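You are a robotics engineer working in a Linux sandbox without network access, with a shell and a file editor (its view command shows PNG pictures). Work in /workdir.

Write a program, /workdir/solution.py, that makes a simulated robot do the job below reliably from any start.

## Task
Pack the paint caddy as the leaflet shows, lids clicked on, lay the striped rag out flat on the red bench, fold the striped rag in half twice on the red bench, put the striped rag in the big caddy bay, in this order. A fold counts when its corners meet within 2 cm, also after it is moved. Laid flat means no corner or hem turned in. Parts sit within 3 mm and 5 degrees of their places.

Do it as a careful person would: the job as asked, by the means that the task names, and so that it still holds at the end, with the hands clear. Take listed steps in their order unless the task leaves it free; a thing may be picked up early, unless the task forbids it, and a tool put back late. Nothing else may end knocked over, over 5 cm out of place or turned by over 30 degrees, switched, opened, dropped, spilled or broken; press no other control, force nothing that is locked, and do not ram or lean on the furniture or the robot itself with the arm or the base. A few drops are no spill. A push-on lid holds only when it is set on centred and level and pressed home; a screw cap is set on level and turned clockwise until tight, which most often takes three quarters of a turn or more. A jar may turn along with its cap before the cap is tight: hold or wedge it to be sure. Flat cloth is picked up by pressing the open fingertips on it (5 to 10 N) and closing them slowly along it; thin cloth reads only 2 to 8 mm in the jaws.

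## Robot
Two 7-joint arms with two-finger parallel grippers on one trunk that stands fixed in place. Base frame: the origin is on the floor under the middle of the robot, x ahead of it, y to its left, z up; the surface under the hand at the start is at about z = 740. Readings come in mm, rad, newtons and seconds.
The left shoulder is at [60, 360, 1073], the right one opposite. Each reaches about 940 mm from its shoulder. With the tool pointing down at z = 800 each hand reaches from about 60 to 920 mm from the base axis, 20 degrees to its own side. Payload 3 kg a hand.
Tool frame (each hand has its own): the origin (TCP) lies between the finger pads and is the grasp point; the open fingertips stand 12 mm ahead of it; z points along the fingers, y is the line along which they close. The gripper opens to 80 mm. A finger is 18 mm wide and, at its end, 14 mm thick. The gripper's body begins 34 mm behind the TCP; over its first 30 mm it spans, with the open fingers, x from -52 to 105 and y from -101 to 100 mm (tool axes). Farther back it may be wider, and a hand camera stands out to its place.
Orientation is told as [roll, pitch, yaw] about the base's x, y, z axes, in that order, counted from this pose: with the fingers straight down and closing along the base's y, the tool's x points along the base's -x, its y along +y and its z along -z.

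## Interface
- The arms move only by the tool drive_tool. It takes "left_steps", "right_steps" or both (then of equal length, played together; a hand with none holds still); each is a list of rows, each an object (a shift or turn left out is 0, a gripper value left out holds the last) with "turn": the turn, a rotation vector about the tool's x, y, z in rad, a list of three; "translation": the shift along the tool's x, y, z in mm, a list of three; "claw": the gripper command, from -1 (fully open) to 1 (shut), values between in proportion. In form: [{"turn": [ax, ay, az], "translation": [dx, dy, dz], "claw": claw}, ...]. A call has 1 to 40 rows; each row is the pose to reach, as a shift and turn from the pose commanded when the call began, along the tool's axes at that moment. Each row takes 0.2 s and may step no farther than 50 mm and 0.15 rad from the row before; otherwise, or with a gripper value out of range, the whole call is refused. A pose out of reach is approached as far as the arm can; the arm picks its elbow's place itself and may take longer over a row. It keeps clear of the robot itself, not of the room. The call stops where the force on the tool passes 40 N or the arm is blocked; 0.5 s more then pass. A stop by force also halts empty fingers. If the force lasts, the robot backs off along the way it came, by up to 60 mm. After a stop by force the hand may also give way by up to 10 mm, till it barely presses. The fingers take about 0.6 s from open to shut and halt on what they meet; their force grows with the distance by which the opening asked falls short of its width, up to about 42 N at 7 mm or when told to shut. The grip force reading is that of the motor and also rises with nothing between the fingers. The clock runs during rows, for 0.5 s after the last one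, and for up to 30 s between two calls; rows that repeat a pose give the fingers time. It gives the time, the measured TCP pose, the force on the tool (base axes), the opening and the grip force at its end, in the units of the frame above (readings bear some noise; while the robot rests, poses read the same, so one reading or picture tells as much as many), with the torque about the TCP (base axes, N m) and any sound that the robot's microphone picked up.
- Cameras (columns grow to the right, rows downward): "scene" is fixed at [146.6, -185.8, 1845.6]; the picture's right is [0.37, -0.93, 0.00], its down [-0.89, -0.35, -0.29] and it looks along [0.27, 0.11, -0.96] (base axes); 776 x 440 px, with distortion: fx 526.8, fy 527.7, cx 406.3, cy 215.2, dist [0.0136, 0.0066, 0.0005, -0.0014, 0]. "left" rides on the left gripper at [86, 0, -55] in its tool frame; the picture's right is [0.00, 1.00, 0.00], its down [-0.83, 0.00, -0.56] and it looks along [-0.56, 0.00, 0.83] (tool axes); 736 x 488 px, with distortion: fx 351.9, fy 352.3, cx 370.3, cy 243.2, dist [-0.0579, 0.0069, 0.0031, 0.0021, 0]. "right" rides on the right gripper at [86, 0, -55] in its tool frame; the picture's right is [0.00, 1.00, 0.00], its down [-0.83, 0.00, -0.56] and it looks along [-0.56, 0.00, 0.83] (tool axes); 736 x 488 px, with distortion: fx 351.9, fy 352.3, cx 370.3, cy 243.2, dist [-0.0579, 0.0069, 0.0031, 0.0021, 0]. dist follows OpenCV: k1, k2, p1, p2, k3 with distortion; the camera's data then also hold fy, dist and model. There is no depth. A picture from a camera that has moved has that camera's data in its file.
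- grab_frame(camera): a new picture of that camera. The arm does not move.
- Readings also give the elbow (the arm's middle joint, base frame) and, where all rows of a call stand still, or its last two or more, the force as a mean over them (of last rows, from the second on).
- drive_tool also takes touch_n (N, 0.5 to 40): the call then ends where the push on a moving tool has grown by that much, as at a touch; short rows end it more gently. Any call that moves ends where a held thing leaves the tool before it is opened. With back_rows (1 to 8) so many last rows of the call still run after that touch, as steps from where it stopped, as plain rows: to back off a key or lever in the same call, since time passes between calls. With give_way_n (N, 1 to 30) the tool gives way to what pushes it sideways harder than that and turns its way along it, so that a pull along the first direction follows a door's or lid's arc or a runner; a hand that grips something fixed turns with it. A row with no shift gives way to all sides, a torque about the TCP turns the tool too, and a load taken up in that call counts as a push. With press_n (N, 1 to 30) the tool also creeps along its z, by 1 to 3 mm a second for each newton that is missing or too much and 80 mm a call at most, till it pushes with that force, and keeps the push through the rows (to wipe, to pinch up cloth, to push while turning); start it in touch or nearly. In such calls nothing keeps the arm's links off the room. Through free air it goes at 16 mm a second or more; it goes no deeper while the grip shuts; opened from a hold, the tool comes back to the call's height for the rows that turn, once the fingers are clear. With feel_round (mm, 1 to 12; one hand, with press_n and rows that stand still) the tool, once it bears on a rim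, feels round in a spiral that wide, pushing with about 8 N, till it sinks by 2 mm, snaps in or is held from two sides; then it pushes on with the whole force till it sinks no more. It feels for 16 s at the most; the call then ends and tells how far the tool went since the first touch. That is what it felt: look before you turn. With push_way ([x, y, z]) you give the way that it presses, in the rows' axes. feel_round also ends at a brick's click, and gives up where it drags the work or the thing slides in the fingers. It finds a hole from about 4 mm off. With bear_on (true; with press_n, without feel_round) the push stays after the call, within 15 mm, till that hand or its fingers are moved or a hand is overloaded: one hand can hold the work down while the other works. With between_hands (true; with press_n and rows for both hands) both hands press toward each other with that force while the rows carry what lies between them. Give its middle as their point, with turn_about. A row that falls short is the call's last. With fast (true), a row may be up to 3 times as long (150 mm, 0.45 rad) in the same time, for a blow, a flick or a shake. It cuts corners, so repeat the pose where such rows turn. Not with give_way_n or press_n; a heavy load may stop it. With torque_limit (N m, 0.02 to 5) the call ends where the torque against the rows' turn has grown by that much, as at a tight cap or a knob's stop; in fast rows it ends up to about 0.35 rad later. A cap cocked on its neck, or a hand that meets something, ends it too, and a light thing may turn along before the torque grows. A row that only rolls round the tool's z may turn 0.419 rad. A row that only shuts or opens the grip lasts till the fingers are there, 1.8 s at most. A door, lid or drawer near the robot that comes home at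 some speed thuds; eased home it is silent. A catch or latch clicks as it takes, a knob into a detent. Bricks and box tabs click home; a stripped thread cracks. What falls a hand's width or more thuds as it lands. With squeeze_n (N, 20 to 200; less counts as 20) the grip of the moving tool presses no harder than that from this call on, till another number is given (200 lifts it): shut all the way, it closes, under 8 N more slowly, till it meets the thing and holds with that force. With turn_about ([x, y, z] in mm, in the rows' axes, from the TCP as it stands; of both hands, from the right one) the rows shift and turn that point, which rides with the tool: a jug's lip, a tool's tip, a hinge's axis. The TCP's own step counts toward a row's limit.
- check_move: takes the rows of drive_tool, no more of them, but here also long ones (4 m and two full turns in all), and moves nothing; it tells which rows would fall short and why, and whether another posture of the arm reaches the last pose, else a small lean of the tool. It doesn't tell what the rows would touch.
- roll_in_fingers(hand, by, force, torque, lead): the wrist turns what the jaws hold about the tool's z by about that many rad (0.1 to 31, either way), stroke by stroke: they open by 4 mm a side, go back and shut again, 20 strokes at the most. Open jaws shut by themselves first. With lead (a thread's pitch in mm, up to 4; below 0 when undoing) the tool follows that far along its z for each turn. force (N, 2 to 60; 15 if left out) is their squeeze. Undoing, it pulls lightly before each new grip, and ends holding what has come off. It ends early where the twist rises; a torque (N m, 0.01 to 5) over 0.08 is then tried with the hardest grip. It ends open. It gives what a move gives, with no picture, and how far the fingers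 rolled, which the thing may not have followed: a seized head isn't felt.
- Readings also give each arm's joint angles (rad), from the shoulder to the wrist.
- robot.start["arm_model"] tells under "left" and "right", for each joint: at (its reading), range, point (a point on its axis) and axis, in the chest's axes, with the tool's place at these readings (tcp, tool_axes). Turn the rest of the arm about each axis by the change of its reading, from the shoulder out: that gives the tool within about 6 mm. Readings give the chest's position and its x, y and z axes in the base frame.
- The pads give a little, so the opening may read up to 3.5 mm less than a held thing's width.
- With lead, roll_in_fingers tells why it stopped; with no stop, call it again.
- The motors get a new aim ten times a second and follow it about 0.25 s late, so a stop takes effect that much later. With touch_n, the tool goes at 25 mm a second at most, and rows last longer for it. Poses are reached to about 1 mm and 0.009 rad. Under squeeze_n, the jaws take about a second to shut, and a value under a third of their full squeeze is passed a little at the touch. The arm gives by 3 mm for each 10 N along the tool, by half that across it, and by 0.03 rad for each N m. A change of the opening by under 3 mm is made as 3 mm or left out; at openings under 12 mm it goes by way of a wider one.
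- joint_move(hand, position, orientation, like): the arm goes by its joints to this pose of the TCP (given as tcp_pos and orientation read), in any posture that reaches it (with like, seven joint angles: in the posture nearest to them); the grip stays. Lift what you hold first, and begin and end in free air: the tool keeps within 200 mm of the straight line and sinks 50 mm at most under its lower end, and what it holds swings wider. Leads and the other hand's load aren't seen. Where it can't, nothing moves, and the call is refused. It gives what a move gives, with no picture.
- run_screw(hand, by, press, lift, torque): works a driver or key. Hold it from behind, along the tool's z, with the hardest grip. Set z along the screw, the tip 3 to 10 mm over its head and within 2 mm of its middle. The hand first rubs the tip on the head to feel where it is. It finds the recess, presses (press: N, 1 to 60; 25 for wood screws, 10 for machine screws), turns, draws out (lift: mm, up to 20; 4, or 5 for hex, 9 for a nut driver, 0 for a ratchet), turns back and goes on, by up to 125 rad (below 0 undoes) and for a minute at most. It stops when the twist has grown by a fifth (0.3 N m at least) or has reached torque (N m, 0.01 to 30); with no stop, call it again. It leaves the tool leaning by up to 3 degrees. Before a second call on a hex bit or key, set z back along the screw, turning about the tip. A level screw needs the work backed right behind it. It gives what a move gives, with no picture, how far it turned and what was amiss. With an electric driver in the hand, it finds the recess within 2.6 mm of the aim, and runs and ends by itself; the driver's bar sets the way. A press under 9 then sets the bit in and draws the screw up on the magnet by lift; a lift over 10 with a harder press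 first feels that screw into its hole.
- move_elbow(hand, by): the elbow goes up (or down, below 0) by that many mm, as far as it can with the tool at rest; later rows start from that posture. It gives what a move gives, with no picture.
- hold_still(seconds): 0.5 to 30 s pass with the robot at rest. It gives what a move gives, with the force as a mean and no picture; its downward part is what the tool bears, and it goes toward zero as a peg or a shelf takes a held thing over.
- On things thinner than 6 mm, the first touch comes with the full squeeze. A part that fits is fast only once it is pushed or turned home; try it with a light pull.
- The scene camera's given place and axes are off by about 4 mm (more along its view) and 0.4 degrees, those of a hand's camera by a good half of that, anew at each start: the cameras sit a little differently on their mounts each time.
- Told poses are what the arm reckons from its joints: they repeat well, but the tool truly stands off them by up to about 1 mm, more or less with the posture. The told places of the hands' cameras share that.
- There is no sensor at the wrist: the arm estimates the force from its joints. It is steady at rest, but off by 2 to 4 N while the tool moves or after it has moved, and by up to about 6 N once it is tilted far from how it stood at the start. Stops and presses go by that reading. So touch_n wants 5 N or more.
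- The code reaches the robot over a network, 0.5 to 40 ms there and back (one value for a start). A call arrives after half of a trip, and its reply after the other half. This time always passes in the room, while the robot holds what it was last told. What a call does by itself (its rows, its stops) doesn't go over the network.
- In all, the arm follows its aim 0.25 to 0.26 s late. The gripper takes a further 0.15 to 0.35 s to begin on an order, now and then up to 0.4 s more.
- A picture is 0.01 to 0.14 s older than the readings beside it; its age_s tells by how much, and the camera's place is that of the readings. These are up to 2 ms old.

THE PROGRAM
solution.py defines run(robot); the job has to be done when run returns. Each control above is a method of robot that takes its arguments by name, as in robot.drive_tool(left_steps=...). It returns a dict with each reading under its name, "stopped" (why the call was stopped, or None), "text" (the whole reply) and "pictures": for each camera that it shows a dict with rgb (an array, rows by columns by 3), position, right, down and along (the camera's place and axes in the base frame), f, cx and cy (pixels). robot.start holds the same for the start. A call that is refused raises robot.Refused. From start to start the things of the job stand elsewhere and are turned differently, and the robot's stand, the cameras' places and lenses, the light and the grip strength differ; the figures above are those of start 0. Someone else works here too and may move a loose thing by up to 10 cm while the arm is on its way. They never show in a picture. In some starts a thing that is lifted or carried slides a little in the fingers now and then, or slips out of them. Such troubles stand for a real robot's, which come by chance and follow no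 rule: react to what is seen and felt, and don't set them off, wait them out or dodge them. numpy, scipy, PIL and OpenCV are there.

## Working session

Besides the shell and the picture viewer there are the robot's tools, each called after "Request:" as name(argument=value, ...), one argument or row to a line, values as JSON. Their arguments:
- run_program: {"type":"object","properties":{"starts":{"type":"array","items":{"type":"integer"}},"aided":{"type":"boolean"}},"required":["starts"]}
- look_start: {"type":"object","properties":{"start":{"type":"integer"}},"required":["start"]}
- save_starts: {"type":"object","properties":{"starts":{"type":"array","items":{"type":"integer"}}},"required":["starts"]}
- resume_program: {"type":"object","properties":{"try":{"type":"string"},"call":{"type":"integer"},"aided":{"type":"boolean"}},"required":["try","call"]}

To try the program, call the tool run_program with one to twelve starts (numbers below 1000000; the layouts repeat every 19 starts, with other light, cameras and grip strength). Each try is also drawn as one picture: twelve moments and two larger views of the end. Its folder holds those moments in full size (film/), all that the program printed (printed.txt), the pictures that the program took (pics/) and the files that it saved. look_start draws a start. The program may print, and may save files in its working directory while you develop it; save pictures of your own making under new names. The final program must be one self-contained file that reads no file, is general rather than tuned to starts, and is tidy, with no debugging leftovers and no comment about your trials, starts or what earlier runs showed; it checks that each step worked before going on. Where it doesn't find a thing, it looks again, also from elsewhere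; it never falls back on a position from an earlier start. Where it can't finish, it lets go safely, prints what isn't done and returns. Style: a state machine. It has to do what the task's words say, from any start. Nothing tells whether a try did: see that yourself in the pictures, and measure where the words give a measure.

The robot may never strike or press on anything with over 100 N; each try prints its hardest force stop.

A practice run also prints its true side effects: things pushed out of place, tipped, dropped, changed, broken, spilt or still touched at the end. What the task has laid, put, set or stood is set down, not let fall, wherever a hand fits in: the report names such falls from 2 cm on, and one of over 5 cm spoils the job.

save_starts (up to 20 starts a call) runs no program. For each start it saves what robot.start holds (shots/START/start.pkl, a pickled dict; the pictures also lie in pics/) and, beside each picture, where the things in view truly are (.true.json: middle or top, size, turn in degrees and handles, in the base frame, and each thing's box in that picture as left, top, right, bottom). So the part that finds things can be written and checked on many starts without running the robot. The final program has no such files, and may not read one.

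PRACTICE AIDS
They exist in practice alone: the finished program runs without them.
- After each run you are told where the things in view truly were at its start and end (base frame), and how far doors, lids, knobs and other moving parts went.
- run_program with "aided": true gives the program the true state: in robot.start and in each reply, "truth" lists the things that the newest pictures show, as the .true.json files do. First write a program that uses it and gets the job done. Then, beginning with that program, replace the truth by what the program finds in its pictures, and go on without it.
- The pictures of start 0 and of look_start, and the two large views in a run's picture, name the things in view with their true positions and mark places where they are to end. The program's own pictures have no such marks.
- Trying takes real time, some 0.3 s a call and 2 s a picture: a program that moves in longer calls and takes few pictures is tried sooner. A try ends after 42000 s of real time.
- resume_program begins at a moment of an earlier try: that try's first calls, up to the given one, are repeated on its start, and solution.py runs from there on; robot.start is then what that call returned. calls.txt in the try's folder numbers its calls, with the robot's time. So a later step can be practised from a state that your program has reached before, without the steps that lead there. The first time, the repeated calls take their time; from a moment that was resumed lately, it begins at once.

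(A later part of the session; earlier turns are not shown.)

```bash
cd /workdir && cat parts/50_rag.py
```

```text
# ---------------------------------------------------------------- handling the rag
# Work with both hands is planned in a frame that has the left hand on its +y side. A lane is such a frame on
# free bench; a path lists (distance still to go along its x, height of the hands, roll of the hands).

PINCH_Z, CLEAR_Z = BENCH_Z + 19, BENCH_Z + 290
PINCH_FORCE, HEM_OPENING = 8.0, 40.0
TRAIL_PATH = [(550, 1255, 0), (490, 1230, 0), (90, 830, 0), (0, 800, 0)]
SPAN_PATH = [(300, 1020, 0), (280, 990, 0), (80, 800, 0), (0, 765, 0)]
# The cloth keeps a sharp bend, so the hands let a hem go while they still hold it up, rolled in line with it.
HEM_Z, HEM_ROLL = BENCH_Z + 56, 0.6
HEM_EXIT = (-20, HEM_Z + 8, HEM_ROLL)
# Into the bay: (y of the crease in the caddy's frame, height, roll of the hand).
STOW_PATH = [(280, 762, 0.0), (230, 790, -0.25), (175, 815, -0.45), (105, 815, -0.45), (47, 790, -0.25), (-1, 774, -0.3)]
SPREAD_PATH = [(330, BENCH_Z + 305, 0), (285, BENCH_Z + 275, 0), (90, HEM_Z + 20, 0.3), (10, HEM_Z, HEM_ROLL)]
# By the number of folds made: the least and the most that the outline's sides may measure along x and y,
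# and how far it may stay from the corners of its straightened sides.
NEAT_SIZES = np.array([[(420, 283), (446, 306)], [(288, 210), (308, 222.5)], [(138, 205), (166, 232)]])
NEAT_GAPS = (11.0, 9.0, 17.0)
NEAT_MISFIT, MOST_LIFTS = 17.8, 170
# For either fold: the fingers' distance from the sides, the hands' tilts to try, the aim's offset,
# and by how much the crease is lifted on the way, which leaves it round.
FOLD_INSETS, FOLD_TILTS = (32.0, 25.0), ((0.02, 0.04), (0.045, 0.06, 0.08))
FOLD_OFFSETS, FOLD_LIFTS = ((6.0, -3.0), (7.5, 2.0)), ((5.0, 5.0), (18.0, 0.0))
FOLD_OPENING, FOLD_HOLD = 46.0, 36.0
# Grips to try on the last crease: the inner finger's distance from it, the opening, the tilt and the least width
# held; each with its share of the way from the crease's middle to its closed end.
EDGE_GRIP, DEEP_GRIP = (18.0, 32.0, 0.11, 3.0), (42.0, 52.0, 0.06, 0.7)
CREASE_GRIPS = [(EDGE_GRIP, share) for share in (0.0, 0.82, 0.88, 0.79)] + [(DEEP_GRIP, 0.0)] * 2


def first_of(choices):
    return next(filter(None, choices), {})


def pair(gap, lean=0.0):
    """Both hands back to back on a frame's y axis, closing along its x."""
    return {hand: (np.array([0, SIDE[hand] * gap / 2, 0]), attitude(-SIDE[hand] * math.pi / 2, -lean)) for hand in HANDS}


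def alone(hand, roll=0.0):
    """One hand at a frame's origin, closing along its y."""
    return {hand: (np.zeros(3), attitude(0.0, 0.0, roll))}


def shifted(poses, frame, shift):
    """Poses of hands, given in a frame and shifted in it, in the base frame."""
    return {hand: (placed(frame, place + shift), turned(UP * frame[2]) @ axes) for hand, (place, axes) in poses.items()}


def leeway(place):
    """How far a hand may lean to gain reach; the higher it is, the farther."""
    return np.interp(place[2] - BENCH_Z, (28, 38, 55, 190, 310, 400), (0.0, 0.2, 0.3, 0.45, 0.55, 0.95))


def eased(hand, place, axes):
    """Above the bench, a hand leans away from its shoulder, or toward it, if it needs to for its reach."""
    hinge = unit(np.cross(place - SHOULDER[hand], UP))
    for _ in range(round(leeway(place) / 0.025)):
        span = stretch(hand, place, axes)
        lean = np.sign(span - np.clip(span, WRIST_NEAR + 10, WRIST_FAR - 10))
        axes = turned(0.025 * (-1 if wrist_bend(hand, place, axes) < LEAST_BEND - 0.03 else lean) * hinge) @ axes
    return place, axes


def tilted(poses, inward, angle):
    """Poses at an edge of the cloth, rolled so that the outer finger, which has none under it, nears the bench."""
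    return {hand: (place, turned(angle * np.cross(at(inward, 0), UP)) @ axes) for hand, (place, axes) in poses.items()}


def widened(grips, gain):
    return {hand: (place + (0, SIDE[hand] * gain / 2, 0), axes) for hand, (place, axes) in grips.items()}


def along(grips, lane, way, path):
    """The stations of hands that follow a path on a lane, this way along its x."""
    return [shifted({hand: (place, turned([0, way * roll, 0]) @ axes) for hand, (place, axes) in grips.items()},
                    lane, (-way * togo, 0, z)) for togo, z, roll in path]


def fold_path(half, lifts, roll=0.0):
    """Over a crease and down at a slant, so that the flap hangs straight; only the last bit draws it taut."""
    slant = [(togo, BENCH_Z + togo - 10 + lift, share * roll)
             for togo, lift, share in zip((half, 0.62 * half, 56), (*lifts, 0), (0, 0, 0.6))]
    return [(1.5 * half, BENCH_Z + 0.8 * half, 0), *slant, (21, BENCH_Z + 38, roll)]


def last_roll(grips, lane):
    """How far the wrists can roll as the hands end a fold on this lane."""
    for roll in (0.5, 0.4, 0.3, 0.2):
        poses = along(grips, lane, -1, [(-9, BENCH_Z + 46, roll)])[0]
        if all(wrist_bend(hand, *pose) > LEAST_BEND for hand, pose in poses.items()):
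            break
    return roll


class Folder:
    """The states that lay the rag out flat, fold it twice and put it in the big bay."""

    def __init__(self, site):
        self.site, self.arms = site, site.arms
        self.spot = self.outline = self.corners = self.yaw = None
        self.tips, self.smoothed, self.facing = [], False, -1
        self.hangs = self.short_hangs = self.misses = self.spreads = self.slides = self.lifts = 0
        self.folds = self.done = 0

    # -- looking

    def blanked(self, hand, view):
        """A hand's picture without the caddy, the leaflet and the other arm."""
        self.site.hide_caddy(view)
        self.site.hide_leaflet(view)
        place, axes = self.arms.pose(OTHER[hand])
        hull = place + HAND_HULL @ axes.T
        view.hide(hull)
        view.hide(np.vstack([hull[-4:], hull[-4:] - hull[-4:].mean(axis=0) + self.arms.reading[OTHER[hand] + "_elbow"]]))
        return view

    def see(self, hand, spot, distance):
        """The rag's outline near a spot; where part of it is out of sight, the hand looks again from elsewhere."""
        views = []
        for yaw in (0.0, 0.6, -0.6):
            target = at(spot + 0.2 * distance * heading(yaw), BENCH_Z)
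            views.append(self.blanked(hand, self.site.look_at(hand, target, distance, attitude(yaw, 0.5))))
            self.outline = rag_on_bench(self.site, views)
            spot = self.spot = self.outline.middle
            if self.site.busy or not self.outline.cut.any():
                break
        return self.outline

    # -- planning and moving

    def can_pinch(self, poses):
        points = self.site.obstacles()
        return all(in_reach(hand, place, axes, 4) and clearance(place, axes, 46, points) > 2
                   for hand, (place, axes) in poses.items())

    def pinch_pose(self, hand, spot, yaw, leans=(0.0, 0.15, -0.15, 0.3, -0.3, -0.45)):
        """A hand and its pose for a pinch at a spot, with the first of these leans that will do; else nothing.

        Leans that leave the wrist straight come last, as the arm then presses unsteadily.
        """
        choices = sorted(({hand: (at(spot, PINCH_Z), attitude(yaw, -lean))} for lean in leans),
                         key=lambda poses: abs(wrist_bend(hand, *poses[hand])) < 0.08)
        return first_of(filter(self.can_pinch, choices))

    def fold_poses(self, frame, length):
        """Poses for both hands near the ends of an edge that lies on a frame's y axis and faces its x, or None."""
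        poses = {}
        for hand in HANDS:
            spot = placed(frame, (FOLD_OPENING / 2 - FOLD_HOLD, SIDE[hand] * (length / 2 - FOLD_INSETS[self.folds])))
            leans = (0.27, 0.35, 0.15, 0.05) if hand == "right" else (0.2, 0.3) if self.folds else (0.2, 0.1, 0.0)
            poses.update(self.pinch_pose(hand, spot, frame[2] - SIDE[hand] * math.pi / 2, leans))
        return poses if len(poses) == 2 else None

    def lane(self, footprint, stations, later, yaws, spots=None):
        """The cost of the best frame, if any, where a footprint lies free and the hands reach; and that frame.

        Room for the stations of later work, the first of the yaws and a place in line with the bay are preferred.
        """
        site = self.site
        spots = Grid(site.bench, 640, 10.0).xy.reshape(-1, 2) if spots is None else spots
        spots = np.pad(spots[site.room(spots) > 0], ((0, 0), (0, 1)))
        best, least = None, np.inf
        for yaw in yaws:
            turn = np.array([0, 0, yaw])
            covered = spots[:, None, :2] + placed(turn, footprint)
            margins = [site.room(covered).min(axis=1) - 2]
            musts = margins[:]
            for hand, (place, axes) in [pose for poses in stations + later for pose in shifted(poses, turn, 0).items()]:
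                span = stretch(hand, spots + place, axes)
                room = site.above_furniture(spots[:, None] + place + HAND_HULL @ axes.T).min(axis=1)
                reach = np.minimum(WRIST_FAR - 4 - span, span - WRIST_NEAR - 15) + 145 * leeway(place)
                bend = 30 + 150 * (wrist_bend(hand, spots + place, axes) - LEAST_BEND)
                musts.append(np.minimum(reach, room - 2))
                margins.append(np.minimum(musts[-1], bend))
            cost = np.exp(-np.maximum(margins + 2 * margins[:1], -200) / 20).sum(axis=0) + 0.6 * abs(yaw - yaws[0])
            cost += abs(within(site.caddy, covered.mean(axis=1))[:, 0]) / 500 + 3 * np.less(margins, 0).sum(axis=0)
            cost[np.min(musts[:1 + sum(map(len, stations))], axis=0) < 0] = np.inf
            if cost.min(initial=np.inf) < least:
                best, least = np.array([*spots[cost.argmin(), :2], yaw]), cost.min()
        return least, best

    def follow(self, stations, **options):
        return self.arms.travel({hand: [eased(hand, *poses[hand]) for poses in stations]
                                 for hand in stations[0]}, **options)

    def closing_in(self, frame, gap, lean):
        """Stations high over a frame that take the hands from side by side to close together on its y axis."""
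        return [shifted(pair(gap + share * (320 - gap), lean), subframe(frame, 0, 0, -share * frame[2]), (0, 0, CLEAR_Z))
                for share in (1.0, 0.75, 0.5, 0.25, 0.0)]

    def approach(self, poses, opening):
        routes = {hand: self.site.way(hand, place + 90 * UP, axes) for hand, (place, axes) in poses.items()}
        self.arms.travel(routes, opening=opening)

    def close_in(self, frame, gap, lean, opening):
        stations = self.closing_in(frame, gap, lean)
        self.arms.travel({hand: self.site.way(hand, *pose) for hand, pose in stations[0].items()}, opening=opening)
        self.follow(stations[1:])

    def press_on(self, poses, opening, force):
        self.follow([shifted(poses, np.zeros(3), 22 * UP)], opening=opening)
        self.follow([poses], touch_n=10)
        self.arms.jaws(list(poses), [opening] * 3, press_n=force)

    def pinch(self, poses, opening, anchor=(0, 0), check=True):
        """Press the open fingertips on the cloth and close them; a finger on the anchor's side stays where it is."""
        arms = self.arms
        self.press_on(poses, opening, PINCH_FORCE)
        gaps = [opening] * 3 + [*np.linspace(opening, 13, int(opening / 6)), 0, 0, 0, 0]
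        lagging = [opening, *gaps[:-4], 6, 6, 6]
        self.site.busy += list(poses)
        arms.play({hand: [(arms.aim[hand][0] + at(anchor, 0) * (opening - lag) / 2, axes, gap)
                          for gap, lag in zip(gaps if any(anchor) else gaps[:-2], lagging)]
                   for hand, (_, axes) in poses.items()}, press_n=PINCH_FORCE)
        if check:
            self.check_hold()

    def holds(self, hand):
        return 0.7 < self.arms.width(hand) < 25

    def check_hold(self):
        for hand in self.site.busy:
            if not self.holds(hand):
                raise Setback(f"the rag is not in the {hand} hand")

    def grips(self, frame):
        """The poses of the hands that hold the rag, in a frame and without their height."""
        return {hand: (at(within(frame, place), 0), turned(-UP * frame[2]) @ axes)
                for hand, (place, axes) in self.arms.aim.items() if hand in self.site.busy}

    def drape(self, frame, ways, path, size, yaws, rise, later=lambda way: [], span=None):
        """Lift the rag off a frame, turn with it to a free lane, and lay it down along that; gives the lane.

        The lane also suits the stations of later work. With a span, the hands draw the held edge taut first.
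        """
        arms, hands = self.arms, self.site.busy
        grips, self.lifts = self.grips(frame), self.lifts + 1
        slack = span - norm(grips["left"][0] - grips["right"][0]) if span else 0.0
        plans = []
        for rank, way in enumerate(ways):
            footprint = border(size[0] / 2, size[1] / 2, 9) + (way * (20 - size[0] / 2), 0)
            stations = along(widened(grips, slack), np.zeros(3), way, path + ([HEM_EXIT] if span else []))
            cost, lane = self.lane(footprint, stations, later(way), yaws)
            plans.append((cost + 12 * rank, way, lane, footprint))
        _, way, lane, footprint = min(plans, key=lambda plan: plan[0])
        if lane is None:
            raise Setback("there is no room for the rag on the bench")
        self.spot = placed(lane, footprint.mean(axis=0))
        start = along(grips, lane, way, path)[0]
        before, after = (angles(hands[0], *poses[hands[0]])[0][0] for poses in (arms.aim, start))
        change = subframe(lane, -way * path[0][0], 0) - frame
        change[2] = after - before + wrap(change[2] - after + before)
        self.follow([shifted(grips, frame + share * change, (0, 0, rise + share * (path[0][1] - rise)))
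                     for share in np.arange(6) / 6] + [start], speed=180)
        self.check_hold()
        if span:
            grips = widened(grips, self.pull_taut(slack))
        self.follow(along(grips, lane, way, path[1:]), speed=140)
        self.check_hold()
        return lane

    def pull_taut(self, slack):
        """Draw the hands apart till the edge between them is straight; tells by how much."""
        arms = self.arms
        before = arms.aim["left"][0] - arms.aim["right"][0]

        def spread(by, **options):
            return self.follow([{hand: (place + SIDE[hand] * unit(before) * by / 2, axes)
                                 for hand, (place, axes) in arms.aim.items()}], **options)

        spread(-8)
        if not spread(max(slack, 0) + 42, speed=10, touch_n=5):
            raise Setback("the rag's edge does not come taut")
        spread(-6)
        return max(norm(arms.aim["left"][0] - arms.aim["right"][0]) - norm(before), 0.0)

    def let_go(self, opening=40, exits=((0, 0, 90),), keep=()):
        arms, hands = self.arms, [hand for hand in self.site.busy if hand not in keep]
        self.site.busy = list(keep)
        arms.jaws(hands, [opening])
        self.follow([{hand: (arms.aim[hand][0] + step, arms.aim[hand][1]) for hand in hands} for step in exits], speed=90)
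< truncated lines 285-441 >
...frame, [way], SPAN_PATH, (250, 540), np.radians([0, 12, -12, 24, -24, -36]), BENCH_Z + 200,
                   lambda _: ends)
        self.let_go(60)
        return State.READ_RAG

    def spread_rag(self):
        """Held by the two corners of a long edge, the rag hangs open and can be laid out.

        It is turned over, so that the pinched hem, and a corner that has curled under, come to lie on top.
        """
        def folding(way):
            middle = np.array([way * (20 - RAG_SHORT / 2), 0, 0])
            return (along(pair(240, 0.1), middle - UP * math.pi / 2, -1, [(200, PINCH_Z, 0)])
                    + along(pair(175, 0.27), middle, -1, [(-155, HEM_Z, 0.4)]))

        frame = between(self.arms.aim["right"][0], self.arms.aim["left"][0])
        lane = self.drape(frame, [-self.facing, self.facing], SPREAD_PATH, (RAG_SHORT + 10, RAG_LONG + 90),
                          np.radians([0, 6, -6, 14, 22, 30]), BENCH_Z + 220, folding, RAG_LONG - 34)
        self.smoothed = False
        self.let_hem_go(unit(lane[:2] - self.spot))
        self.site.retreat()
        return State.READ_RAG

    def let_hem_go(self, way):
        """Open the fingers and draw them from under the hem in this direction, so that it sinks."""
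        poses = {hand: self.arms.aim[hand] for hand in self.site.busy}
        self.site.busy = []
        self.arms.jaws(list(poses), [HEM_OPENING])
        self.follow([shifted(tilted(poses, -way, roll), np.zeros(3), at(onward * way, rise))
                     for onward, rise, roll in ((30, 8, 0.0), (36, 60, -0.3))], speed=70)

    def smooth_rag(self):
        """Stroke outward over each corner with the shut fingertips just above the cloth, and press it down."""
        arms, self.smoothed = self.arms, True
        for corner, outward in zip(self.corners, pointing(self.corners)):
            choices = (self.pinch_pose(hand, corner - 16 * outward, yaw) for hand in HANDS for yaw in (0.0, -0.8, 0.8))
            for hand, (place, axes) in first_of(choices).items():
                place = place + UP * (BENCH_Z + 7.5 - lowest_of_hand(place, axes, 0))
                start = place - at(75 * outward, 0)
                self.site.go(hand, start + 45 * UP, axes, opening=0)
                arms.travel({hand: [(start, axes), (place, axes)]}, speed=90)
                arms.move(hand, place - 7 * UP, touch_n=6)
                arms.move(hand, place + 45 * UP)
        return State.READ_RAG

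    # -- folding it and putting it away

    def find_again(self, frame, guess, reach):
        """Where the hands' cameras now show the end of the rag that lay on a frame's y axis."""
        views, pattern = [self.site.look(hand) for hand in HANDS], self.outline.pattern(frame, 60)
        for reach, step, cell in ((reach, 2.0, 3.0), (5, 0.4, 1.0)):
            guess, score = match_pattern(views, pattern, BENCH_Z + 3, guess, reach,
                                         guess[2] + np.radians(step * np.arange(-4, 5)), cell)
        if score < 0.35:
            raise Setback("the rag is not where it had been seen")
        return guess

    def halving_lane(self, target, grips):
        """How far the rag is best drawn along in the first fold, for the sake of both folds; gives its trailing end."""
        middle = np.array([RAG_LONG / 4, 0, math.pi / 2])
        stations = (along(grips, np.zeros(3), -1, [(5, BENCH_Z + 40, 0.5)])
                    + along(pair(165, 0.27), middle, -1, [(130, PINCH_Z, 0), (-150, HEM_Z, 0.4)]))
        _, lane = self.lane(placed(middle, border(RAG_SHORT / 2, RAG_LONG / 4, 9)), [], stations, target[2:],
                            placed(target, patch(0, 380, 0, 0, 39, 1)))
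        return target if lane is None else lane

    def left_behind(self, source):
        """Whether a layer still lies where the loose corners of the lifted edge were."""
        spots = placed(at(self.corners[2], source[2]), [[at(xy, BENCH_Z + 2) for xy in patch(-18, -8, -70, -15, 4, 10)]])
        return (tint(self.site.look("left").colours_at(spots), 1) < 0.55 * tint(BENCH_COLOUR, 1)).mean() > 0.3

    def take_layers(self, poses, source):
        """Pinch an edge and raise it a little; where a layer slips or bunches, try again with more tilt."""
        inward = -heading(source[2])
        for tilt in FOLD_TILTS[self.folds]:
            self.pinch(tilted(poses, inward, tilt), FOLD_OPENING, inward, check=False)
            grips, low = self.grips(subframe(source, 3 - FOLD_HOLD, 0)), dict(self.arms.aim)
            self.follow([shifted(low, np.zeros(3), at(20 * inward, 40))], speed=90)
            bunched = self.arms.width("left") > 8 and tilt < FOLD_TILTS[self.folds][-1]
            if all(map(self.holds, HANDS)) and not (self.folds and (bunched or self.left_behind(source))):
                return grips
            self.follow([shifted(low, np.zeros(3), 5 * UP)], speed=90)
            self.site.busy = []
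        raise Setback("the rag's edge is not in both hands")

    def fold_over(self):
        """Take an end of the rag by its corners and lay it on the opposite end."""
        corners, folds = self.corners, self.folds
        source, target = between(corners[1], corners[2]), between(corners[0], corners[3])
        poses = self.fold_poses(source, norm(corners[2] - corners[1]))
        if poses is None:
            return self.begin_anew()
        gap, half = norm(poses["left"][0] - poses["right"][0]), norm((source - target)[:2]) / 2
        self.close_in(source, gap, 0.25, FOLD_OPENING)
        grips, path = self.take_layers(poses, source), fold_path(half, FOLD_LIFTS[folds])
        lane = target if folds else self.halving_lane(target, grips)
        self.follow(along(grips, target, -1, path[:1]) + along(grips, lane, -1, path[:3]), speed=120)
        self.check_hold()
        lane = self.find_again(target, lane, 45)
        aside = folds * (norm(corners[3] - corners[0]) - norm(corners[2] - corners[1])) / 2
        goal = subframe(lane, FOLD_OFFSETS[folds][0], FOLD_OFFSETS[folds][1] + aside)
        self.follow(along(grips, goal, -1, fold_path(half, FOLD_LIFTS[folds], last_roll(grips, goal))[3:]), speed=90)
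        self.check_hold()
        self.let_hem_go(-heading(lane[2]))
        self.folds, self.lifts, self.yaw = folds + 1, self.lifts + 1, lane[2] if folds else handy(lane[2] + math.pi / 2)
        room = self.site.beside_caddy(placed(lane, patch(half, half, -RAG_SHORT / 2, RAG_SHORT / 2, 1, 5))).min()
        onward = 0.0 if folds else max(102 - room, 0.0)
        self.iron_hem(lane, grips, FOLD_INSETS[folds], onward)
        self.spot, self.smoothed, self.slides = placed(lane, (half / 2 - onward, 0)), False, 0
        self.follow(self.closing_in(subframe(lane, 130, 0), gap, 0.25)[::-1])
        self.site.retreat()
        return State.READ_RAG

    def iron_hem(self, lane, grips, inset, onward):
        """Smooth both corners of a hem that has just been laid down, and draw them on.

        The fingertips press on the cloth and spread: the inner one stays and holds it, the outer one strokes it.
        """
        arms, outward = self.arms, at(-heading(lane[2]), 0)
        poses = along(widened(grips, 2 * (inset - 19)), lane, -1, [(84, PINCH_Z + 3 * self.folds, 0)])[0]
        self.follow([shifted(poses, np.zeros(3), 55 * UP)], opening=12)
        for hand, (place, axes) in poses.items():
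            poses.update(tilted({hand: (place, axes)}, outward, 0.012 - axes[2, 1] * np.sign(axes[:, 1] @ outward)))
        self.press_on(poses, 12, 6)
        gaps = [12, 12, *np.linspace(12, JAW, 10), JAW, JAW]
        arms.play({hand: [(arms.aim[hand][0] + outward * (lag - 12) / 2, axes, gap) for gap, lag in zip(gaps, [12, *gaps])]
                   for hand, (_, axes) in poses.items()}, press_n=6)
        if onward:
            self.follow([shifted(arms.aim, np.zeros(3), onward * outward)], speed=60, press_n=5)
        self.follow([shifted(arms.aim, np.zeros(3), 75 * UP)], speed=120)

    def dab(self, hand, place):
        """Press the shut fingertips on the cloth below a place, and rise again."""
        arms = self.arms
        arms.move(hand, place + 45 * UP, opening=0)
        arms.move(hand, place, speed=60)
        arms.jaws([hand], [0] * 3, press_n=5)
        arms.move(hand, place + 60 * UP, speed=90)

    def uncurl_rag(self):
        """The top corner stays curled from the fold; a slight ridge, raised beside it and pressed flat, turns it down."""
        arms, self.smoothed = self.arms, True
        hem = between(self.corners[0], self.corners[3])
        corner, inward = subframe(at(self.corners[3], hem[2]), 0, -16), at(heading(hem[2]), 0)
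        poses = self.pinch_pose("left", placed(corner, (34, 0)), hem[2] - math.pi / 2, (0.1, 0.0, 0.2, -0.1, 0.3))
        if poses:
            self.approach(poses, 36)
            self.press_on(shifted(poses, np.zeros(3), 3 * UP), 36, 6)
            place, axes = arms.aim["left"]
            gaps = [36] * 3 + [*np.linspace(36, 22, 4), 22, 22, 22]
            arms.play({"left": [(place + inward * (36 - lag) / 2, poses["left"][1], gap)
                                for gap, lag in zip(gaps, [36, *gaps])]}, press_n=6)
            arms.move("left", arms.aim["left"][0] + 50 * UP, speed=60)
            self.dab("left", poses["left"][0] + 2 * UP)
        return State.READ_RAG

    def slide(self, hand, ground, start, goal):
        """Press the spread fingertips on the folded rag and slide it from one frame to another."""
        arms = self.arms
        place, axes = shifted(alone(hand), start, UP * (ground + 18))[hand]
        self.site.go(hand, place + 45 * UP, axes, opening=JAW)
        self.slides += 1
        arms.move(hand, place, touch_n=10)
        arms.jaws([hand], [JAW] * 3, press_n=7)
        low = arms.aim[hand][0][2]
        self.follow([shifted(alone(hand), start + share * (goal - start), UP * low) for share in (0.5, 1.0)],
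                    speed=60, spin=0.5, press_n=7)
        arms.move(hand, arms.aim[hand][0] + 70 * UP, speed=90)

    def turn_rag(self):
        """Slide the folded rag round till its crease faces the big bay."""
        goal = subframe(self.site.caddy, 0, STOW_PATH[0][0] + 99, -math.pi / 2)
        self.slide("left", BENCH_Z, subframe(between(*self.corners[1:3]), -RAG_SHORT / 4 - 3, 0), goal)
        self.spot, self.yaw = goal[:2], goal[2]
        return State.READ_RAG

    def take_crease(self, frame, length):
        """Pinch the crease on a frame's x axis and raise it; tells where, and how far it reaches beyond the fingers.

        In the middle, a flat crease may slip under the outer finger; near its closed end it is rounder.
        """
        arms, inward = self.arms, heading(frame[2] + math.pi / 2)
        for (hold, opening, tilt, least), share in CREASE_GRIPS:
            poses = shifted(alone("right"), frame, (-share * length / 2, hold - opening / 2, PINCH_Z + 3))
            self.approach(poses, opening)
            self.pinch(tilted(poses, inward, tilt), opening, inward, check=False)
            low = arms.aim["right"][0]
            with contextlib.suppress(Setback):
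                arms.move("right", at(low, STOW_PATH[0][1] + 4), speed=60)
                if arms.width("right") > least:
                    return -share * length / 2, hold / 2
                arms.move("right", low + 3 * UP, speed=60)
            self.let_go(20, [30 * UP])
        raise Setback("the rag's crease is not in the hand")

    def stow_rag(self):
        """Draw the folded rag by its crease over the caddy's side, so that its layers never hang free."""
        site, arms = self.site, self.arms
        frame = subframe(between(self.corners[1], self.corners[2]), 0, 0, math.pi / 2)
        if abs(wrap(frame[2] - site.caddy[2])) > 0.15 or abs(within(site.caddy, frame[:2])[0]) > 25:
            return State.TURN_RAG if self.slides < 4 else self.begin_anew()
        site.find_caddy_from_above()
        aside, beyond = self.take_crease(frame, norm(self.corners[2] - self.corners[1]))
        start = within(site.caddy, arms.aim["right"][0])[1] - beyond
        self.follow([shifted(alone("right", roll), site.caddy, (aside * np.interp(y, (47, 230), (0.75, 1)), y + beyond, z))
                     for y, z, roll in STOW_PATH if y < start - 20], speed=70)
        self.check_hold()
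        onward, laid = at(heading(site.caddy[2] - math.pi / 2), 0), arms.aim["right"][0]
        arms.move("right", laid + 4 * onward - 9 * UP, touch_n=8)
        self.slides = 0
        self.let_go(20, [3 * onward + 15 * UP, 10 * onward + 50 * UP])
        self.dab("right", at(laid - beyond * onward, CADDY_FLOOR + 21))
        return State.CHECK_BAY

    def centre_rag(self):
        """Slide the folded rag off the bay's walls."""
        caddy, corners = self.site.caddy, self.corners
        start = between(corners[1:3].mean(axis=0), corners[[0, 3]].mean(axis=0))
        self.slide("right", CADDY_FLOOR, subframe(start, 0, 8), subframe(caddy, BAY_MIDDLE[0], BAY_MIDDLE[1] + 8))
        return State.CHECK_BAY

    def check_bay(self):
        """The rag has to lie within the bay, folded as it was; else it is taken out to be done again."""
        site = self.site
        middle, self.yaw = self.part_in_bay(), site.caddy[2] - math.pi / 2
        if middle is None:
            raise Setback("the rag is not in the big bay")
        if self.folds == 2:
            neat = self.is_neat(loft=0)
            room = (BAY_HALF - abs(within(site.caddy, self.outline.points) - BAY_MIDDLE)).min()
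            if -85 < room < 4 and self.slides < 2:
                return State.CENTRE_RAG
            if neat and room > -6:
                self.done = 4
                return State.DONE
            if self.lifts > MOST_LIFTS:
                self.done = 2
                return State.GIVE_UP
        self.done = self.folds = 0
        spot = BAY_MIDDLE + np.clip(within(site.caddy, middle) - BAY_MIDDLE, (-90, 0), (90, 40))
        poses = shifted(alone("right"), site.caddy, at(spot, CADDY_FLOOR + 22))
        self.approach(poses, 60)
        self.pinch(poses, 60)
        self.arms.move("right", self.arms.aim["right"][0] + 300 * UP, speed=120)
        self.set_aside()
        return State.READ_RAG

    def recover(self):
        """After a setback: put the rag down if it is still held, rise clear and look for it anew."""
        site, arms = self.site, self.arms
        keep = [hand for hand in site.busy if self.holds(hand) and arms.place(hand)[2] > BENCH_Z + 70][:1]
        free, site.busy = [hand for hand in site.busy if hand not in keep], keep
        if free:
            arms.jaws(free, [HEM_OPENING])
        site.retreat()
        for hand in keep:
            try:
                site.go(OTHER[hand], *PARKING[OTHER[hand]])
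                self.set_aside()
            except Setback:
                arms.move(hand, at(arms.aim[hand][0], BENCH_Z + 45), touch_n=6)
                self.let_go()
            site.retreat()
        self.spot = None
        return State.READ_RAG
```

```bash
cd /workdir && sed -n 284,443p parts/50_rag.py
```

```text
        self.follow([{hand: (arms.aim[hand][0] + step, arms.aim[hand][1]) for hand in hands} for step in exits], speed=90)

    def set_aside(self):
        """Put the rag down on free bench from the one hand that holds it."""
        place = self.arms.aim[self.site.busy[0]][0]
        height = max(place[2], BENCH_Z + 240)
        path = [(60, height, 0), (0, BENCH_Z + 45, 0)]
        self.drape(at(place, 0), [-1], path, (260, 400), (0.0, -0.5, 0.5), height)
        self.let_go(JAW)

    # -- seeing how far the work has come

    def read_rag(self):
        """See how the rag lies, and go on from there."""
        site = self.site
        site.clutter, self.arms.tolerance = np.zeros((0, 3)), 15.0
        if self.spot is None:
            if self.hangs and self.part_in_bay() is not None:
                return State.CHECK_BAY
            views = [self.blanked(hand, view) for hand, view in zip(HANDS, site.overview(self.hangs + 1))]
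            self.spot = rag_on_bench(site, views).middle
        self.see("left", self.spot, (470, 340, 290)[self.folds])
        site.retreat()
        neat = self.is_neat()
        if self.folds == 0 and self.has_size() and not self.smoothed:
            return State.SMOOTH_RAG
        if self.folds == 2 and self.outline.area < 0.35 * RAG_LONG * RAG_SHORT and not self.smoothed:
            return State.UNCURL_RAG
        if neat:
            self.done = self.folds + 1
            return (State.FOLD_ONCE, State.FOLD_TWICE, State.STOW_RAG)[self.folds]
        return self.begin_anew()

    def begin_anew(self):
        """Spread the rag by a long edge if one lies open; else hang it, if it is folded near a loose corner."""
        if self.lifts > MOST_LIFTS:
            return State.GIVE_UP
        self.tips = sorted(self.outline.tips(), key=lambda tip: norm(tip - self.corners[3]))[:1] if self.folds else []
        self.short_hangs, self.done, self.folds = 2 * (self.folds == 2), 0, 0
        return State.SPREAD_RAG if self.spreads < 4 and self.take_edge() else State.HANG_RAG

    def is_neat(self, loft=1):
        """Whether the outline is the oblong that the folds made so far should give."""
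        outline = self.outline
        corners = self.corners = outline.corners(self.yaw if self.folds else None)
        return (self.has_size() and outline.gaps(corners).max() < NEAT_GAPS[self.folds]
                and outline.area > 0.97 * side_lengths(corners).mean(axis=1).prod()
                and (self.folds > 0 or outline.bluntness(corners).max() < 24)
                and (self.folds < 2 or self.misfit(loft) < NEAT_MISFIT + max(self.lifts - 0.7 * MOST_LIFTS, 0) / 6))

    def has_size(self):
        sides, (least, most) = side_lengths(self.corners), NEAT_SIZES[self.folds]
        return (least < sides.min(axis=1)).all() and (sides.max(axis=1) < most).all()

    def misfit(self, loft):
        """About how far apart the corners of the twice folded rag lie; its crease has loft till it is pressed.

        The stripes tell where the top layer ends; a layer that ends short makes the other half of its sheet stand out.
        """
        corners = self.corners
        (_, length), (crease, width) = side_lengths(corners) - loft * np.array([(4, 4), (6, 1)])
        short, aside, slope = self.outline.top_corner(at(corners[3], between(corners[0], corners[3])[2]))
        along = max(short - 1 - 2 * loft, 8 * (1 - short), 1.5 * abs(length - 146))
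        across = max(aside, 1.5 * abs(width - 215), 2 * abs(crease - 217.5), 1.3 * self.outline.gaps(corners)[3])
        return math.hypot(along, across) + max(250 * (-slope - 0.02), 100 * (slope - 0.05), 0)

    def part_in_bay(self):
        """Look into the big bay; gives the middle of what lies in it of the rag, if anything does."""
        site = self.site
        view = site.find_caddy_from_above()
        try:
            self.outline = rag_in_bay(site, view)
        except Setback:
            return None
        cells = self.outline.grid.xy
        inside = self.outline.mask & (abs(within(site.caddy, cells) - BAY_MIDDLE) < BAY_HALF).all(axis=-1)
        depth = ndimage.distance_transform_edt(inside) * self.outline.grid.cell
        return cells[depth > 0.9 * depth.max()].mean(axis=0) if depth.max() > 20 else None

    # -- laying it flat

    def take_edge(self):
        """Pinch both ends of a long edge that lies open; false if there is none in reach."""
        for right, left, way in self.outline.hems()[:2]:
            yaw, poses = between(right, left)[2], {}
            for hand, tip in (("left", left), ("right", right)):
                spot, square = tip + 20 * self.outline.inward(tip), yaw - SIDE[hand] * math.pi / 2
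                poses.update(first_of(self.pinch_pose(hand, spot, square + spin) for spin in (0.0, -0.3, 0.3, -0.6)))
            if len(poses) == 2:
                self.spreads, self.facing, inward = self.spreads + 1, way, -way * heading(yaw)
                self.approach(poses, 44)
                self.pinch(tilted(poses, inward, 0.02), 44, 0.4 * inward)
                return True
        return False

    def tip_grip(self, tips, depth):
        """A hand and its pose for pinching the rag this far from one of its tips, and the way that tip points."""
        for hand in HANDS:
            for tip in tips:
                outward = bearing(-self.outline.inward(tip))
                place = at(tip - depth * heading(outward), PINCH_Z)
                choices = itertools.product((0.2, LEAST_BEND), (0.0, -0.15, 0.15, -0.3, 0.3), (-1, -3, 1, 3, -2, 2))
                for bend, lean, spin in choices:
                    poses = {hand: (place, attitude(outward + spin * math.pi / 4, lean))}
                    if wrist_bend(hand, *poses[hand]) > bend and self.can_pinch(poses):
                        return hand, poses, outward
        raise Setback("the rag is out of reach")

    def hang_rag(self):
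        """Lift the rag and trail it onto the bench: what hangs lowest, and lies last, is a corner.

        A tip is taken with a narrow pinch, and with a wide one after a miss. Where layers cling together,
        so that the rag hangs short, a narrow pinch well inside takes the top one alone.
        """
        site, arms = self.site, self.arms
        self.hangs, self.spreads = self.hangs + 1, 0
        depth, opening = (85, 40) if self.short_hangs % 3 == 2 else (55, 60) if self.misses % 2 else (19, 40)
        hand, poses, outward = self.tip_grip([*self.tips, *np.roll(self.outline.tips(), -(self.hangs // 3), axis=0)], depth)
        place, axes = poses[hand]
        site.go(hand, place + 100 * UP, axes, opening=opening)
        self.misses += 1
        self.pinch(poses, opening)
        self.misses = 0
        if hand == "right":
            self.set_aside()
            return State.READ_RAG
        facing = np.clip(wrap(bearing(axes[:, 1]) - outward + 0.8) - 0.8, -2.6, 0.9)
        frame = at(place, bearing(axes[:, 1]) - facing)
        tail = {h: (np.array([-450, 0, PINCH_Z]), attitude(-math.pi / 2 * (h == "left"))) for h in HANDS}
        lane = self.drape(frame, [1], TRAIL_PATH, (500, 200), np.radians([90, 75, 105, 60, 120]), BENCH_Z + 170,
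                          lambda way: [tail])
        outline = self.see("right", placed(lane, (-370, 0)), 380)
        self.tips = outline.points[[within(lane, outline.points)[:, 0].argmin()]]
        if norm(self.tips[0] - lane[:2]) > 375:
            self.short_hangs = 0
            return State.SPAN_RAG
        self.short_hangs += 1
        arms.move(hand, at(arms.aim[hand][0], BENCH_Z + 40))
        self.let_go(JAW)
        return State.HANG_RAG

    def span_rag(self):
        """Hold the rag by two opposite corners and lay it down: the other two then point away from the hands."""
        arms, outline, tip = self.arms, self.outline, self.tips[0]
        axis = unit(arms.aim["left"][0][:2] - tip)
        stripes = outline.stripes(tip + 50 * axis, 70)
        way = math.copysign(1, wrap(bearing(stripes) - bearing(axis), math.pi))
        inward = outline.inward(tip)
        poses = self.pinch_pose("right", tip + 20 * inward, bearing(inward) + way * 0.7)
        if not poses:
            arms.move("left", at(arms.aim["left"][0], BENCH_Z + 40))
            self.let_go(JAW)
            return State.HANG_RAG
        self.approach(poses, 40)
        self.pinch(poses, 40)
        frame = between(arms.aim["right"][0], arms.aim["left"][0])
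        ends = [shifted(pair(410), np.array([-way * 110, -side * 75, side * way * 0.58]), UP * PINCH_Z) for side in (1, -1)]
        self.drape(frame, [way], SPAN_PATH, (250, 540), np.radians([0, 12, -12, 24, -24, -36]), BENCH_Z + 200,
                   lambda _: ends)
        self.let_go(60)
```

```bash
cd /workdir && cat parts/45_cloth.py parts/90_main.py
```

```text
# ---------------------------------------------------------------- seeing the rag

RAG_LONG, RAG_SHORT, STRIPE_PITCH = 429.0, 292.0, 47.2
QUADRANTS = np.array([(-1, -1), (1, -1), (1, 1), (-1, 1)])


def tint(colours, channel):
    """How far red outweighs another channel."""
    return (colours[..., 0] - colours[..., channel]) / (colours[..., 0] + colours[..., channel] + 1e-3)


def handy(yaw):
    """Of a frame's yaw and its opposite, the one at which the hands can work on its y axis without crossing."""
    return wrap(yaw + math.pi / 4, math.pi) - math.pi / 4


class Outline:
    """The rag's shape from above: of the cells that look like cloth, the patch with the most stripes."""

    def __init__(self, grid, cloth, blue, shown):
        blobs, count = ndimage.label(ndimage.binary_opening(cloth & shown, np.ones((2, 2))))
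        striped = ndimage.sum_labels(blue & (blobs > 0), blobs, np.arange(count + 1)) * grid.cell ** 2
        if striped.max() < 150:
            raise Setback("the rag is not to be seen")
        self.grid = grid
        self.mask = ndimage.binary_fill_holes(blobs == striped.argmax())
        self.blue = blue & self.mask
        contours = cv2.findContours(self.mask.astype(np.uint8), cv2.RETR_EXTERNAL, cv2.CHAIN_APPROX_NONE)[0]
        cells = tuple(max(contours, key=len)[:, 0, ::-1].T)
        self.points = grid.xy[cells]
        self.cut = ndimage.binary_dilation(~shown, iterations=3)[cells]
        self.middle = grid.xy[self.mask].mean(axis=0)
        self.area = self.mask.sum() * grid.cell ** 2
        slope_x, slope_y = np.gradient(cv2.GaussianBlur(self.blue.astype(np.float32), (0, 0), 1.5))
        self.grain = (slope_x + 1j * slope_y) ** 2

    def corners(self, yaw=None):
        """Where its four straightened sides meet, in the order of QUADRANTS for a frame at about this yaw.

        Without a yaw, the frame's x runs along the longer sides.
        """
        middle, size, degrees = cv2.minAreaRect(self.points.astype(np.float32))
        turn = math.radians(degrees) + (math.pi / 2 if size[0] < size[1] else 0.0)
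        turn = handy(turn) if yaw is None else yaw + wrap(turn - yaw, math.pi / 2)
        lines = []
        for angle in turn + np.arange(-2, 2) * math.pi / 2:
            out, along = within(np.array([*middle, angle]), self.points).T
            side = (out > out.max() - 30) & (abs(along) < 0.85 * along.max())
            slope, offset = least_squares(lambda line: line[0] * along[side] + line[1] - out[side] if side.any() else 0,
                                          (0.0, out.max() - 3), loss="soft_l1").x
            normal = heading(angle) - np.clip(slope, -0.3, 0.3) * heading(angle + math.pi / 2)
            lines.append([*normal, normal @ middle + offset + self.grid.cell / 2])
        meeting = np.stack([lines, np.roll(lines, -1, axis=0)], axis=1)
        return np.linalg.solve(meeting[..., :2], meeting[..., 2:])[..., 0]

    def gaps(self, spots):
        """How far the outline stays from each of these spots."""
        return np.linalg.norm(self.points - spots[:, None], axis=2).min(axis=1)

    def bluntness(self, corners):
        """How wide the outline is just behind the tip of each corner; one that is turned in leaves it wide."""
        widths = []
        for corner, outward in zip(corners, pointing(corners)):
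            depth, across = within(at(corner, bearing(-outward)), self.points).T
            widths.append(np.ptp(across[depth < depth.min() + 7]))
        return np.array(widths)

    def near(self, spot, reach):
        return np.linalg.norm(self.grid.xy - spot, axis=2) < reach

    def inward(self, tip):
        return unit(self.grid.xy[self.mask & self.near(tip, 45)].mean(axis=0) - tip)

    def tips(self):
        """Where the outline comes to a point, those most like a corner first."""
        disc = cv2.getStructuringElement(cv2.MORPH_ELLIPSE, (int(22 / self.grid.cell) * 2 + 1,) * 2).astype(np.float32)
        filled = self.grid.read(cv2.filter2D(self.mask.astype(np.float32), -1, disc / disc.sum()), self.points)
        pointed = (filled == ndimage.minimum_filter1d(filled, 31, mode="wrap")) & (filled < 0.47)
        pointed &= ~ndimage.maximum_filter1d(self.cut, 9, mode="wrap")
        merit = np.linalg.norm(self.points - self.middle, axis=1) / 1500 - filled
        return self.points[pointed][np.argsort(-merit[pointed])]

    def stripes(self, spot, reach):
        """The direction of the stripes near a spot; they run along the rag's long sides."""
        return heading(np.angle(self.grain[self.near(spot, reach)].sum()) / 2 + math.pi / 2)

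    def hems(self):
        """The long edges that lie open from tip to tip, the cleanest first.

        Each is given as its right tip, its left tip, and the way it faces along the x of the frame between them.
        A long edge runs with the stripes beside it; with no hem turned in, it also keeps their spacing.
        """
        found, slopes = [], np.arange(-0.2, 0.201, 0.005)
        cells, grain, blue = self.grid.xy[self.mask], self.grain[self.mask], self.blue[self.mask]
        for right, left in itertools.combinations(sorted(self.tips(), key=lambda tip: tip @ (0.35, 1)), 2):
            frame, length = between(right, left), norm(left - right)
            way = -math.copysign(1, within(frame, self.middle)[0])
            out, along = (within(frame, cells) * (way, 1)).T
            close, beside = (-65 < out) & (out < 0), blue & (-105 < out) & (out < -12)
            if not -95 < length - RAG_LONG < 25 or (close & blue).sum() * self.grid.cell ** 2 < 500 or not beside.any():
                continue
            parallel = (grain[close].sum() * np.exp(-2j * frame[2])).real / abs(grain[close]).sum()
            waves = np.exp(2j * math.pi * (out[beside] + 3 - slopes[:, None] * along[beside]) / STRIPE_PITCH).mean(axis=1)
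            best = abs(waves).argmax()
            astray = max(abs(np.angle(waves[best])) * STRIPE_PITCH / math.pi, abs(slopes[best]) * length)
            cost = astray + abs(length - RAG_LONG) / 2 - 40 * abs(waves[best]) - 200 * parallel
            if parallel > 0.75 and self.area > 0.4 * RAG_LONG * RAG_SHORT:
                found.append((cost, right, left, way))
        return [hem[1:] for hem in sorted(found, key=lambda hem: hem[0])]

    def top_corner(self, frame):
        """By its stripes, how far the top layer ends short of a frame's y axis and of its x axis; and their slope.

        The frame lies at the loose corner of the twice folded rag; one long hem of the rag is blue, the other white.
        """
        x, y = within(frame, self.grid.xy[self.blue]).T
        near, slopes = abs(y + 60) < 40, np.arange(-0.25, 0.251, 0.01)
        inner = near & (35 < x) & (x < 120)
        waves = np.exp(2j * math.pi * (x[inner] - slopes[:, None] * y[inner]) / STRIPE_PITCH).sum(axis=1)
        best = abs(waves).argmax()
        first = 3.5 if (near & (x < 25)).sum() * self.grid.cell ** 2 > 150 else -3.5
        short = (np.angle(waves[best]) * STRIPE_PITCH / math.tau - first + 8) % STRIPE_PITCH - 8
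        stripe = np.sort(np.append(y[(abs(x - slopes[best] * y - short - first - STRIPE_PITCH) < 2) & (y > -70)], -70))
        return short, -stripe[np.append(np.diff(stripe) > 4, True).argmax()], slopes[best]

    def pattern(self, frame, reach):
        """A pattern, in this frame, by which to find again the part of the outline near the frame's y axis."""
        local = within(frame, self.grid.xy)
        depth = ndimage.distance_transform_edt(self.mask) + ndimage.distance_transform_edt(~self.mask)
        band = (depth * self.grid.cell < 9) & (abs(local[..., 0]) < reach)
        return [(local[band & self.mask][::7], NOT_BARE, 1.0), (local[band & ~self.mask][::7], votes(BARE), 1.0)]


def side_lengths(corners):
    """Lengths of the two sides along x, and of the two along y."""
    return np.linalg.norm(np.roll(corners, -1, axis=0) - corners, axis=1).reshape(2, 2).T


def pointing(corners):
    """The way that each corner points."""
    return [unit(unit(corner - before) + unit(corner - after))
            for before, corner, after in zip(np.roll(corners, 1, axis=0), corners, np.roll(corners, -1, axis=0))]


def between(right, left):
    """The frame midway between two spots whose y axis runs from the first to the second."""
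    return np.array([*(right + left)[:2] / 2, wrap(bearing(left - right) - math.pi / 2)])


def subframe(frame, x, y, yaw=0.0):
    return np.array([*placed(frame, (x, y)), frame[2] + yaw])


def rag_on_bench(site, views):
    grid = Grid(site.bench, 640, 2.0)
    cells = grid.level(BENCH_Z + 3)
    seen = np.array([view.classes_at(cells) for view in views])
    redness = np.array([tint(view.colours_at(cells), 1) for view in views])
    shown = (seen != HIDDEN) & site.on_bench(cells, 8)
    if not np.isin(seen[shown], BARE).any():
        raise Setback("the bench is not to be seen")
    bare = shown & (redness > 0.58 * np.median(redness[shown & np.isin(seen, BARE)]))
    return Outline(grid, ~bare.any(axis=0), (seen == BLUE).any(axis=0), shown.any(axis=0))


def rag_in_bay(site, view):
    grid = Grid(placed(site.caddy, BAY_MIDDLE), 260, 1.5)
    cells = grid.level(CADDY_FLOOR + 5)
    seen, warmth = view.classes_at(cells), tint(view.colours_at(cells), 2)
    rim = placed(site.caddy, [[at(BAY_MIDDLE + xy, CADDY_TOP) for xy in border(*(BAY_HALF + 3), 20)]])
    shown = (seen != HIDDEN) & (within(site.caddy, grid.xy)[..., 1] > BAY_MIDDLE[1] - BAY_HALF[1] - 10)
    return Outline(grid, warmth < 0.72 * np.median(tint(view.colours_at(rim), 2)), seen == BLUE, shown)


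# ---------------------------------------------------------------- the job

RAG_STEPS = ("laid out flat", "folded once", "folded twice", "in the big bay")
MOST_SETBACKS, MOST_STEPS = 100, 1500


def run_states(robot, steps, state):
    """Go from state to state till one is reached that is not among these steps."""
    setbacks = 0
    for _ in range(MOST_STEPS):
        if state not in steps:
            return state
        try:
            state = steps[state]()
        except (Setback, robot.Refused) as trouble:
            print(f"Setback in {state.name}: {trouble}")
            setbacks += 1
            state = State.RECOVER if setbacks < MOST_SETBACKS else State.GIVE_UP
    return State.GIVE_UP


def give_up(robot, packer, folder):
    """Put down what is held, take the hands away and tell what is left undone."""
    for step in (packer.let_go, folder.recover):
        try:
            step()
        except (Setback, robot.Refused) as trouble:
            print(f"Setback while letting go: {trouble}")
    undone = [f"the {title(name)} is not in its place" for name in PARTS if name not in packer.site.packed]
    undone += [f"the rag is not {step}" for step in RAG_STEPS[folder.done:]]
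    print("Not done: " + "; ".join(undone) + ".")


def run(robot):
    site = Workplace(robot)
    packer, folder = Packer(site), Folder(site)
    packing = {State.SURVEY: packer.survey, State.CHOOSE: packer.choose, State.SEARCH: packer.search,
               State.NUDGE: packer.nudge, State.PICK: packer.pick, State.SET_DOWN: packer.set_down,
               State.SEAT_POT: packer.seat_pot, State.FIT_LID: packer.fit_lid, State.LAY_BRUSH: packer.lay_brush,
               State.TRIM_BRUSH: packer.trim_brush, State.CHECK_CADDY: packer.check_caddy,
               State.RECOVER: packer.recover}
    folding = {State.READ_RAG: folder.read_rag, State.HANG_RAG: folder.hang_rag, State.SPAN_RAG: folder.span_rag,
               State.SPREAD_RAG: folder.spread_rag, State.SMOOTH_RAG: folder.smooth_rag,
               State.FOLD_ONCE: folder.fold_over, State.FOLD_TWICE: folder.fold_over,
               State.UNCURL_RAG: folder.uncurl_rag, State.TURN_RAG: folder.turn_rag, State.STOW_RAG: folder.stow_rag,
               State.CENTRE_RAG: folder.centre_rag, State.CHECK_BAY: folder.check_bay, State.RECOVER: folder.recover}
    state = run_states(robot, packing, State.SURVEY)
    state = run_states(robot, folding, state)
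    if state is State.DONE:
        print("Done: the caddy is packed, and the rag lies folded in its big bay.")
    else:
        give_up(robot, packer, folder)
```

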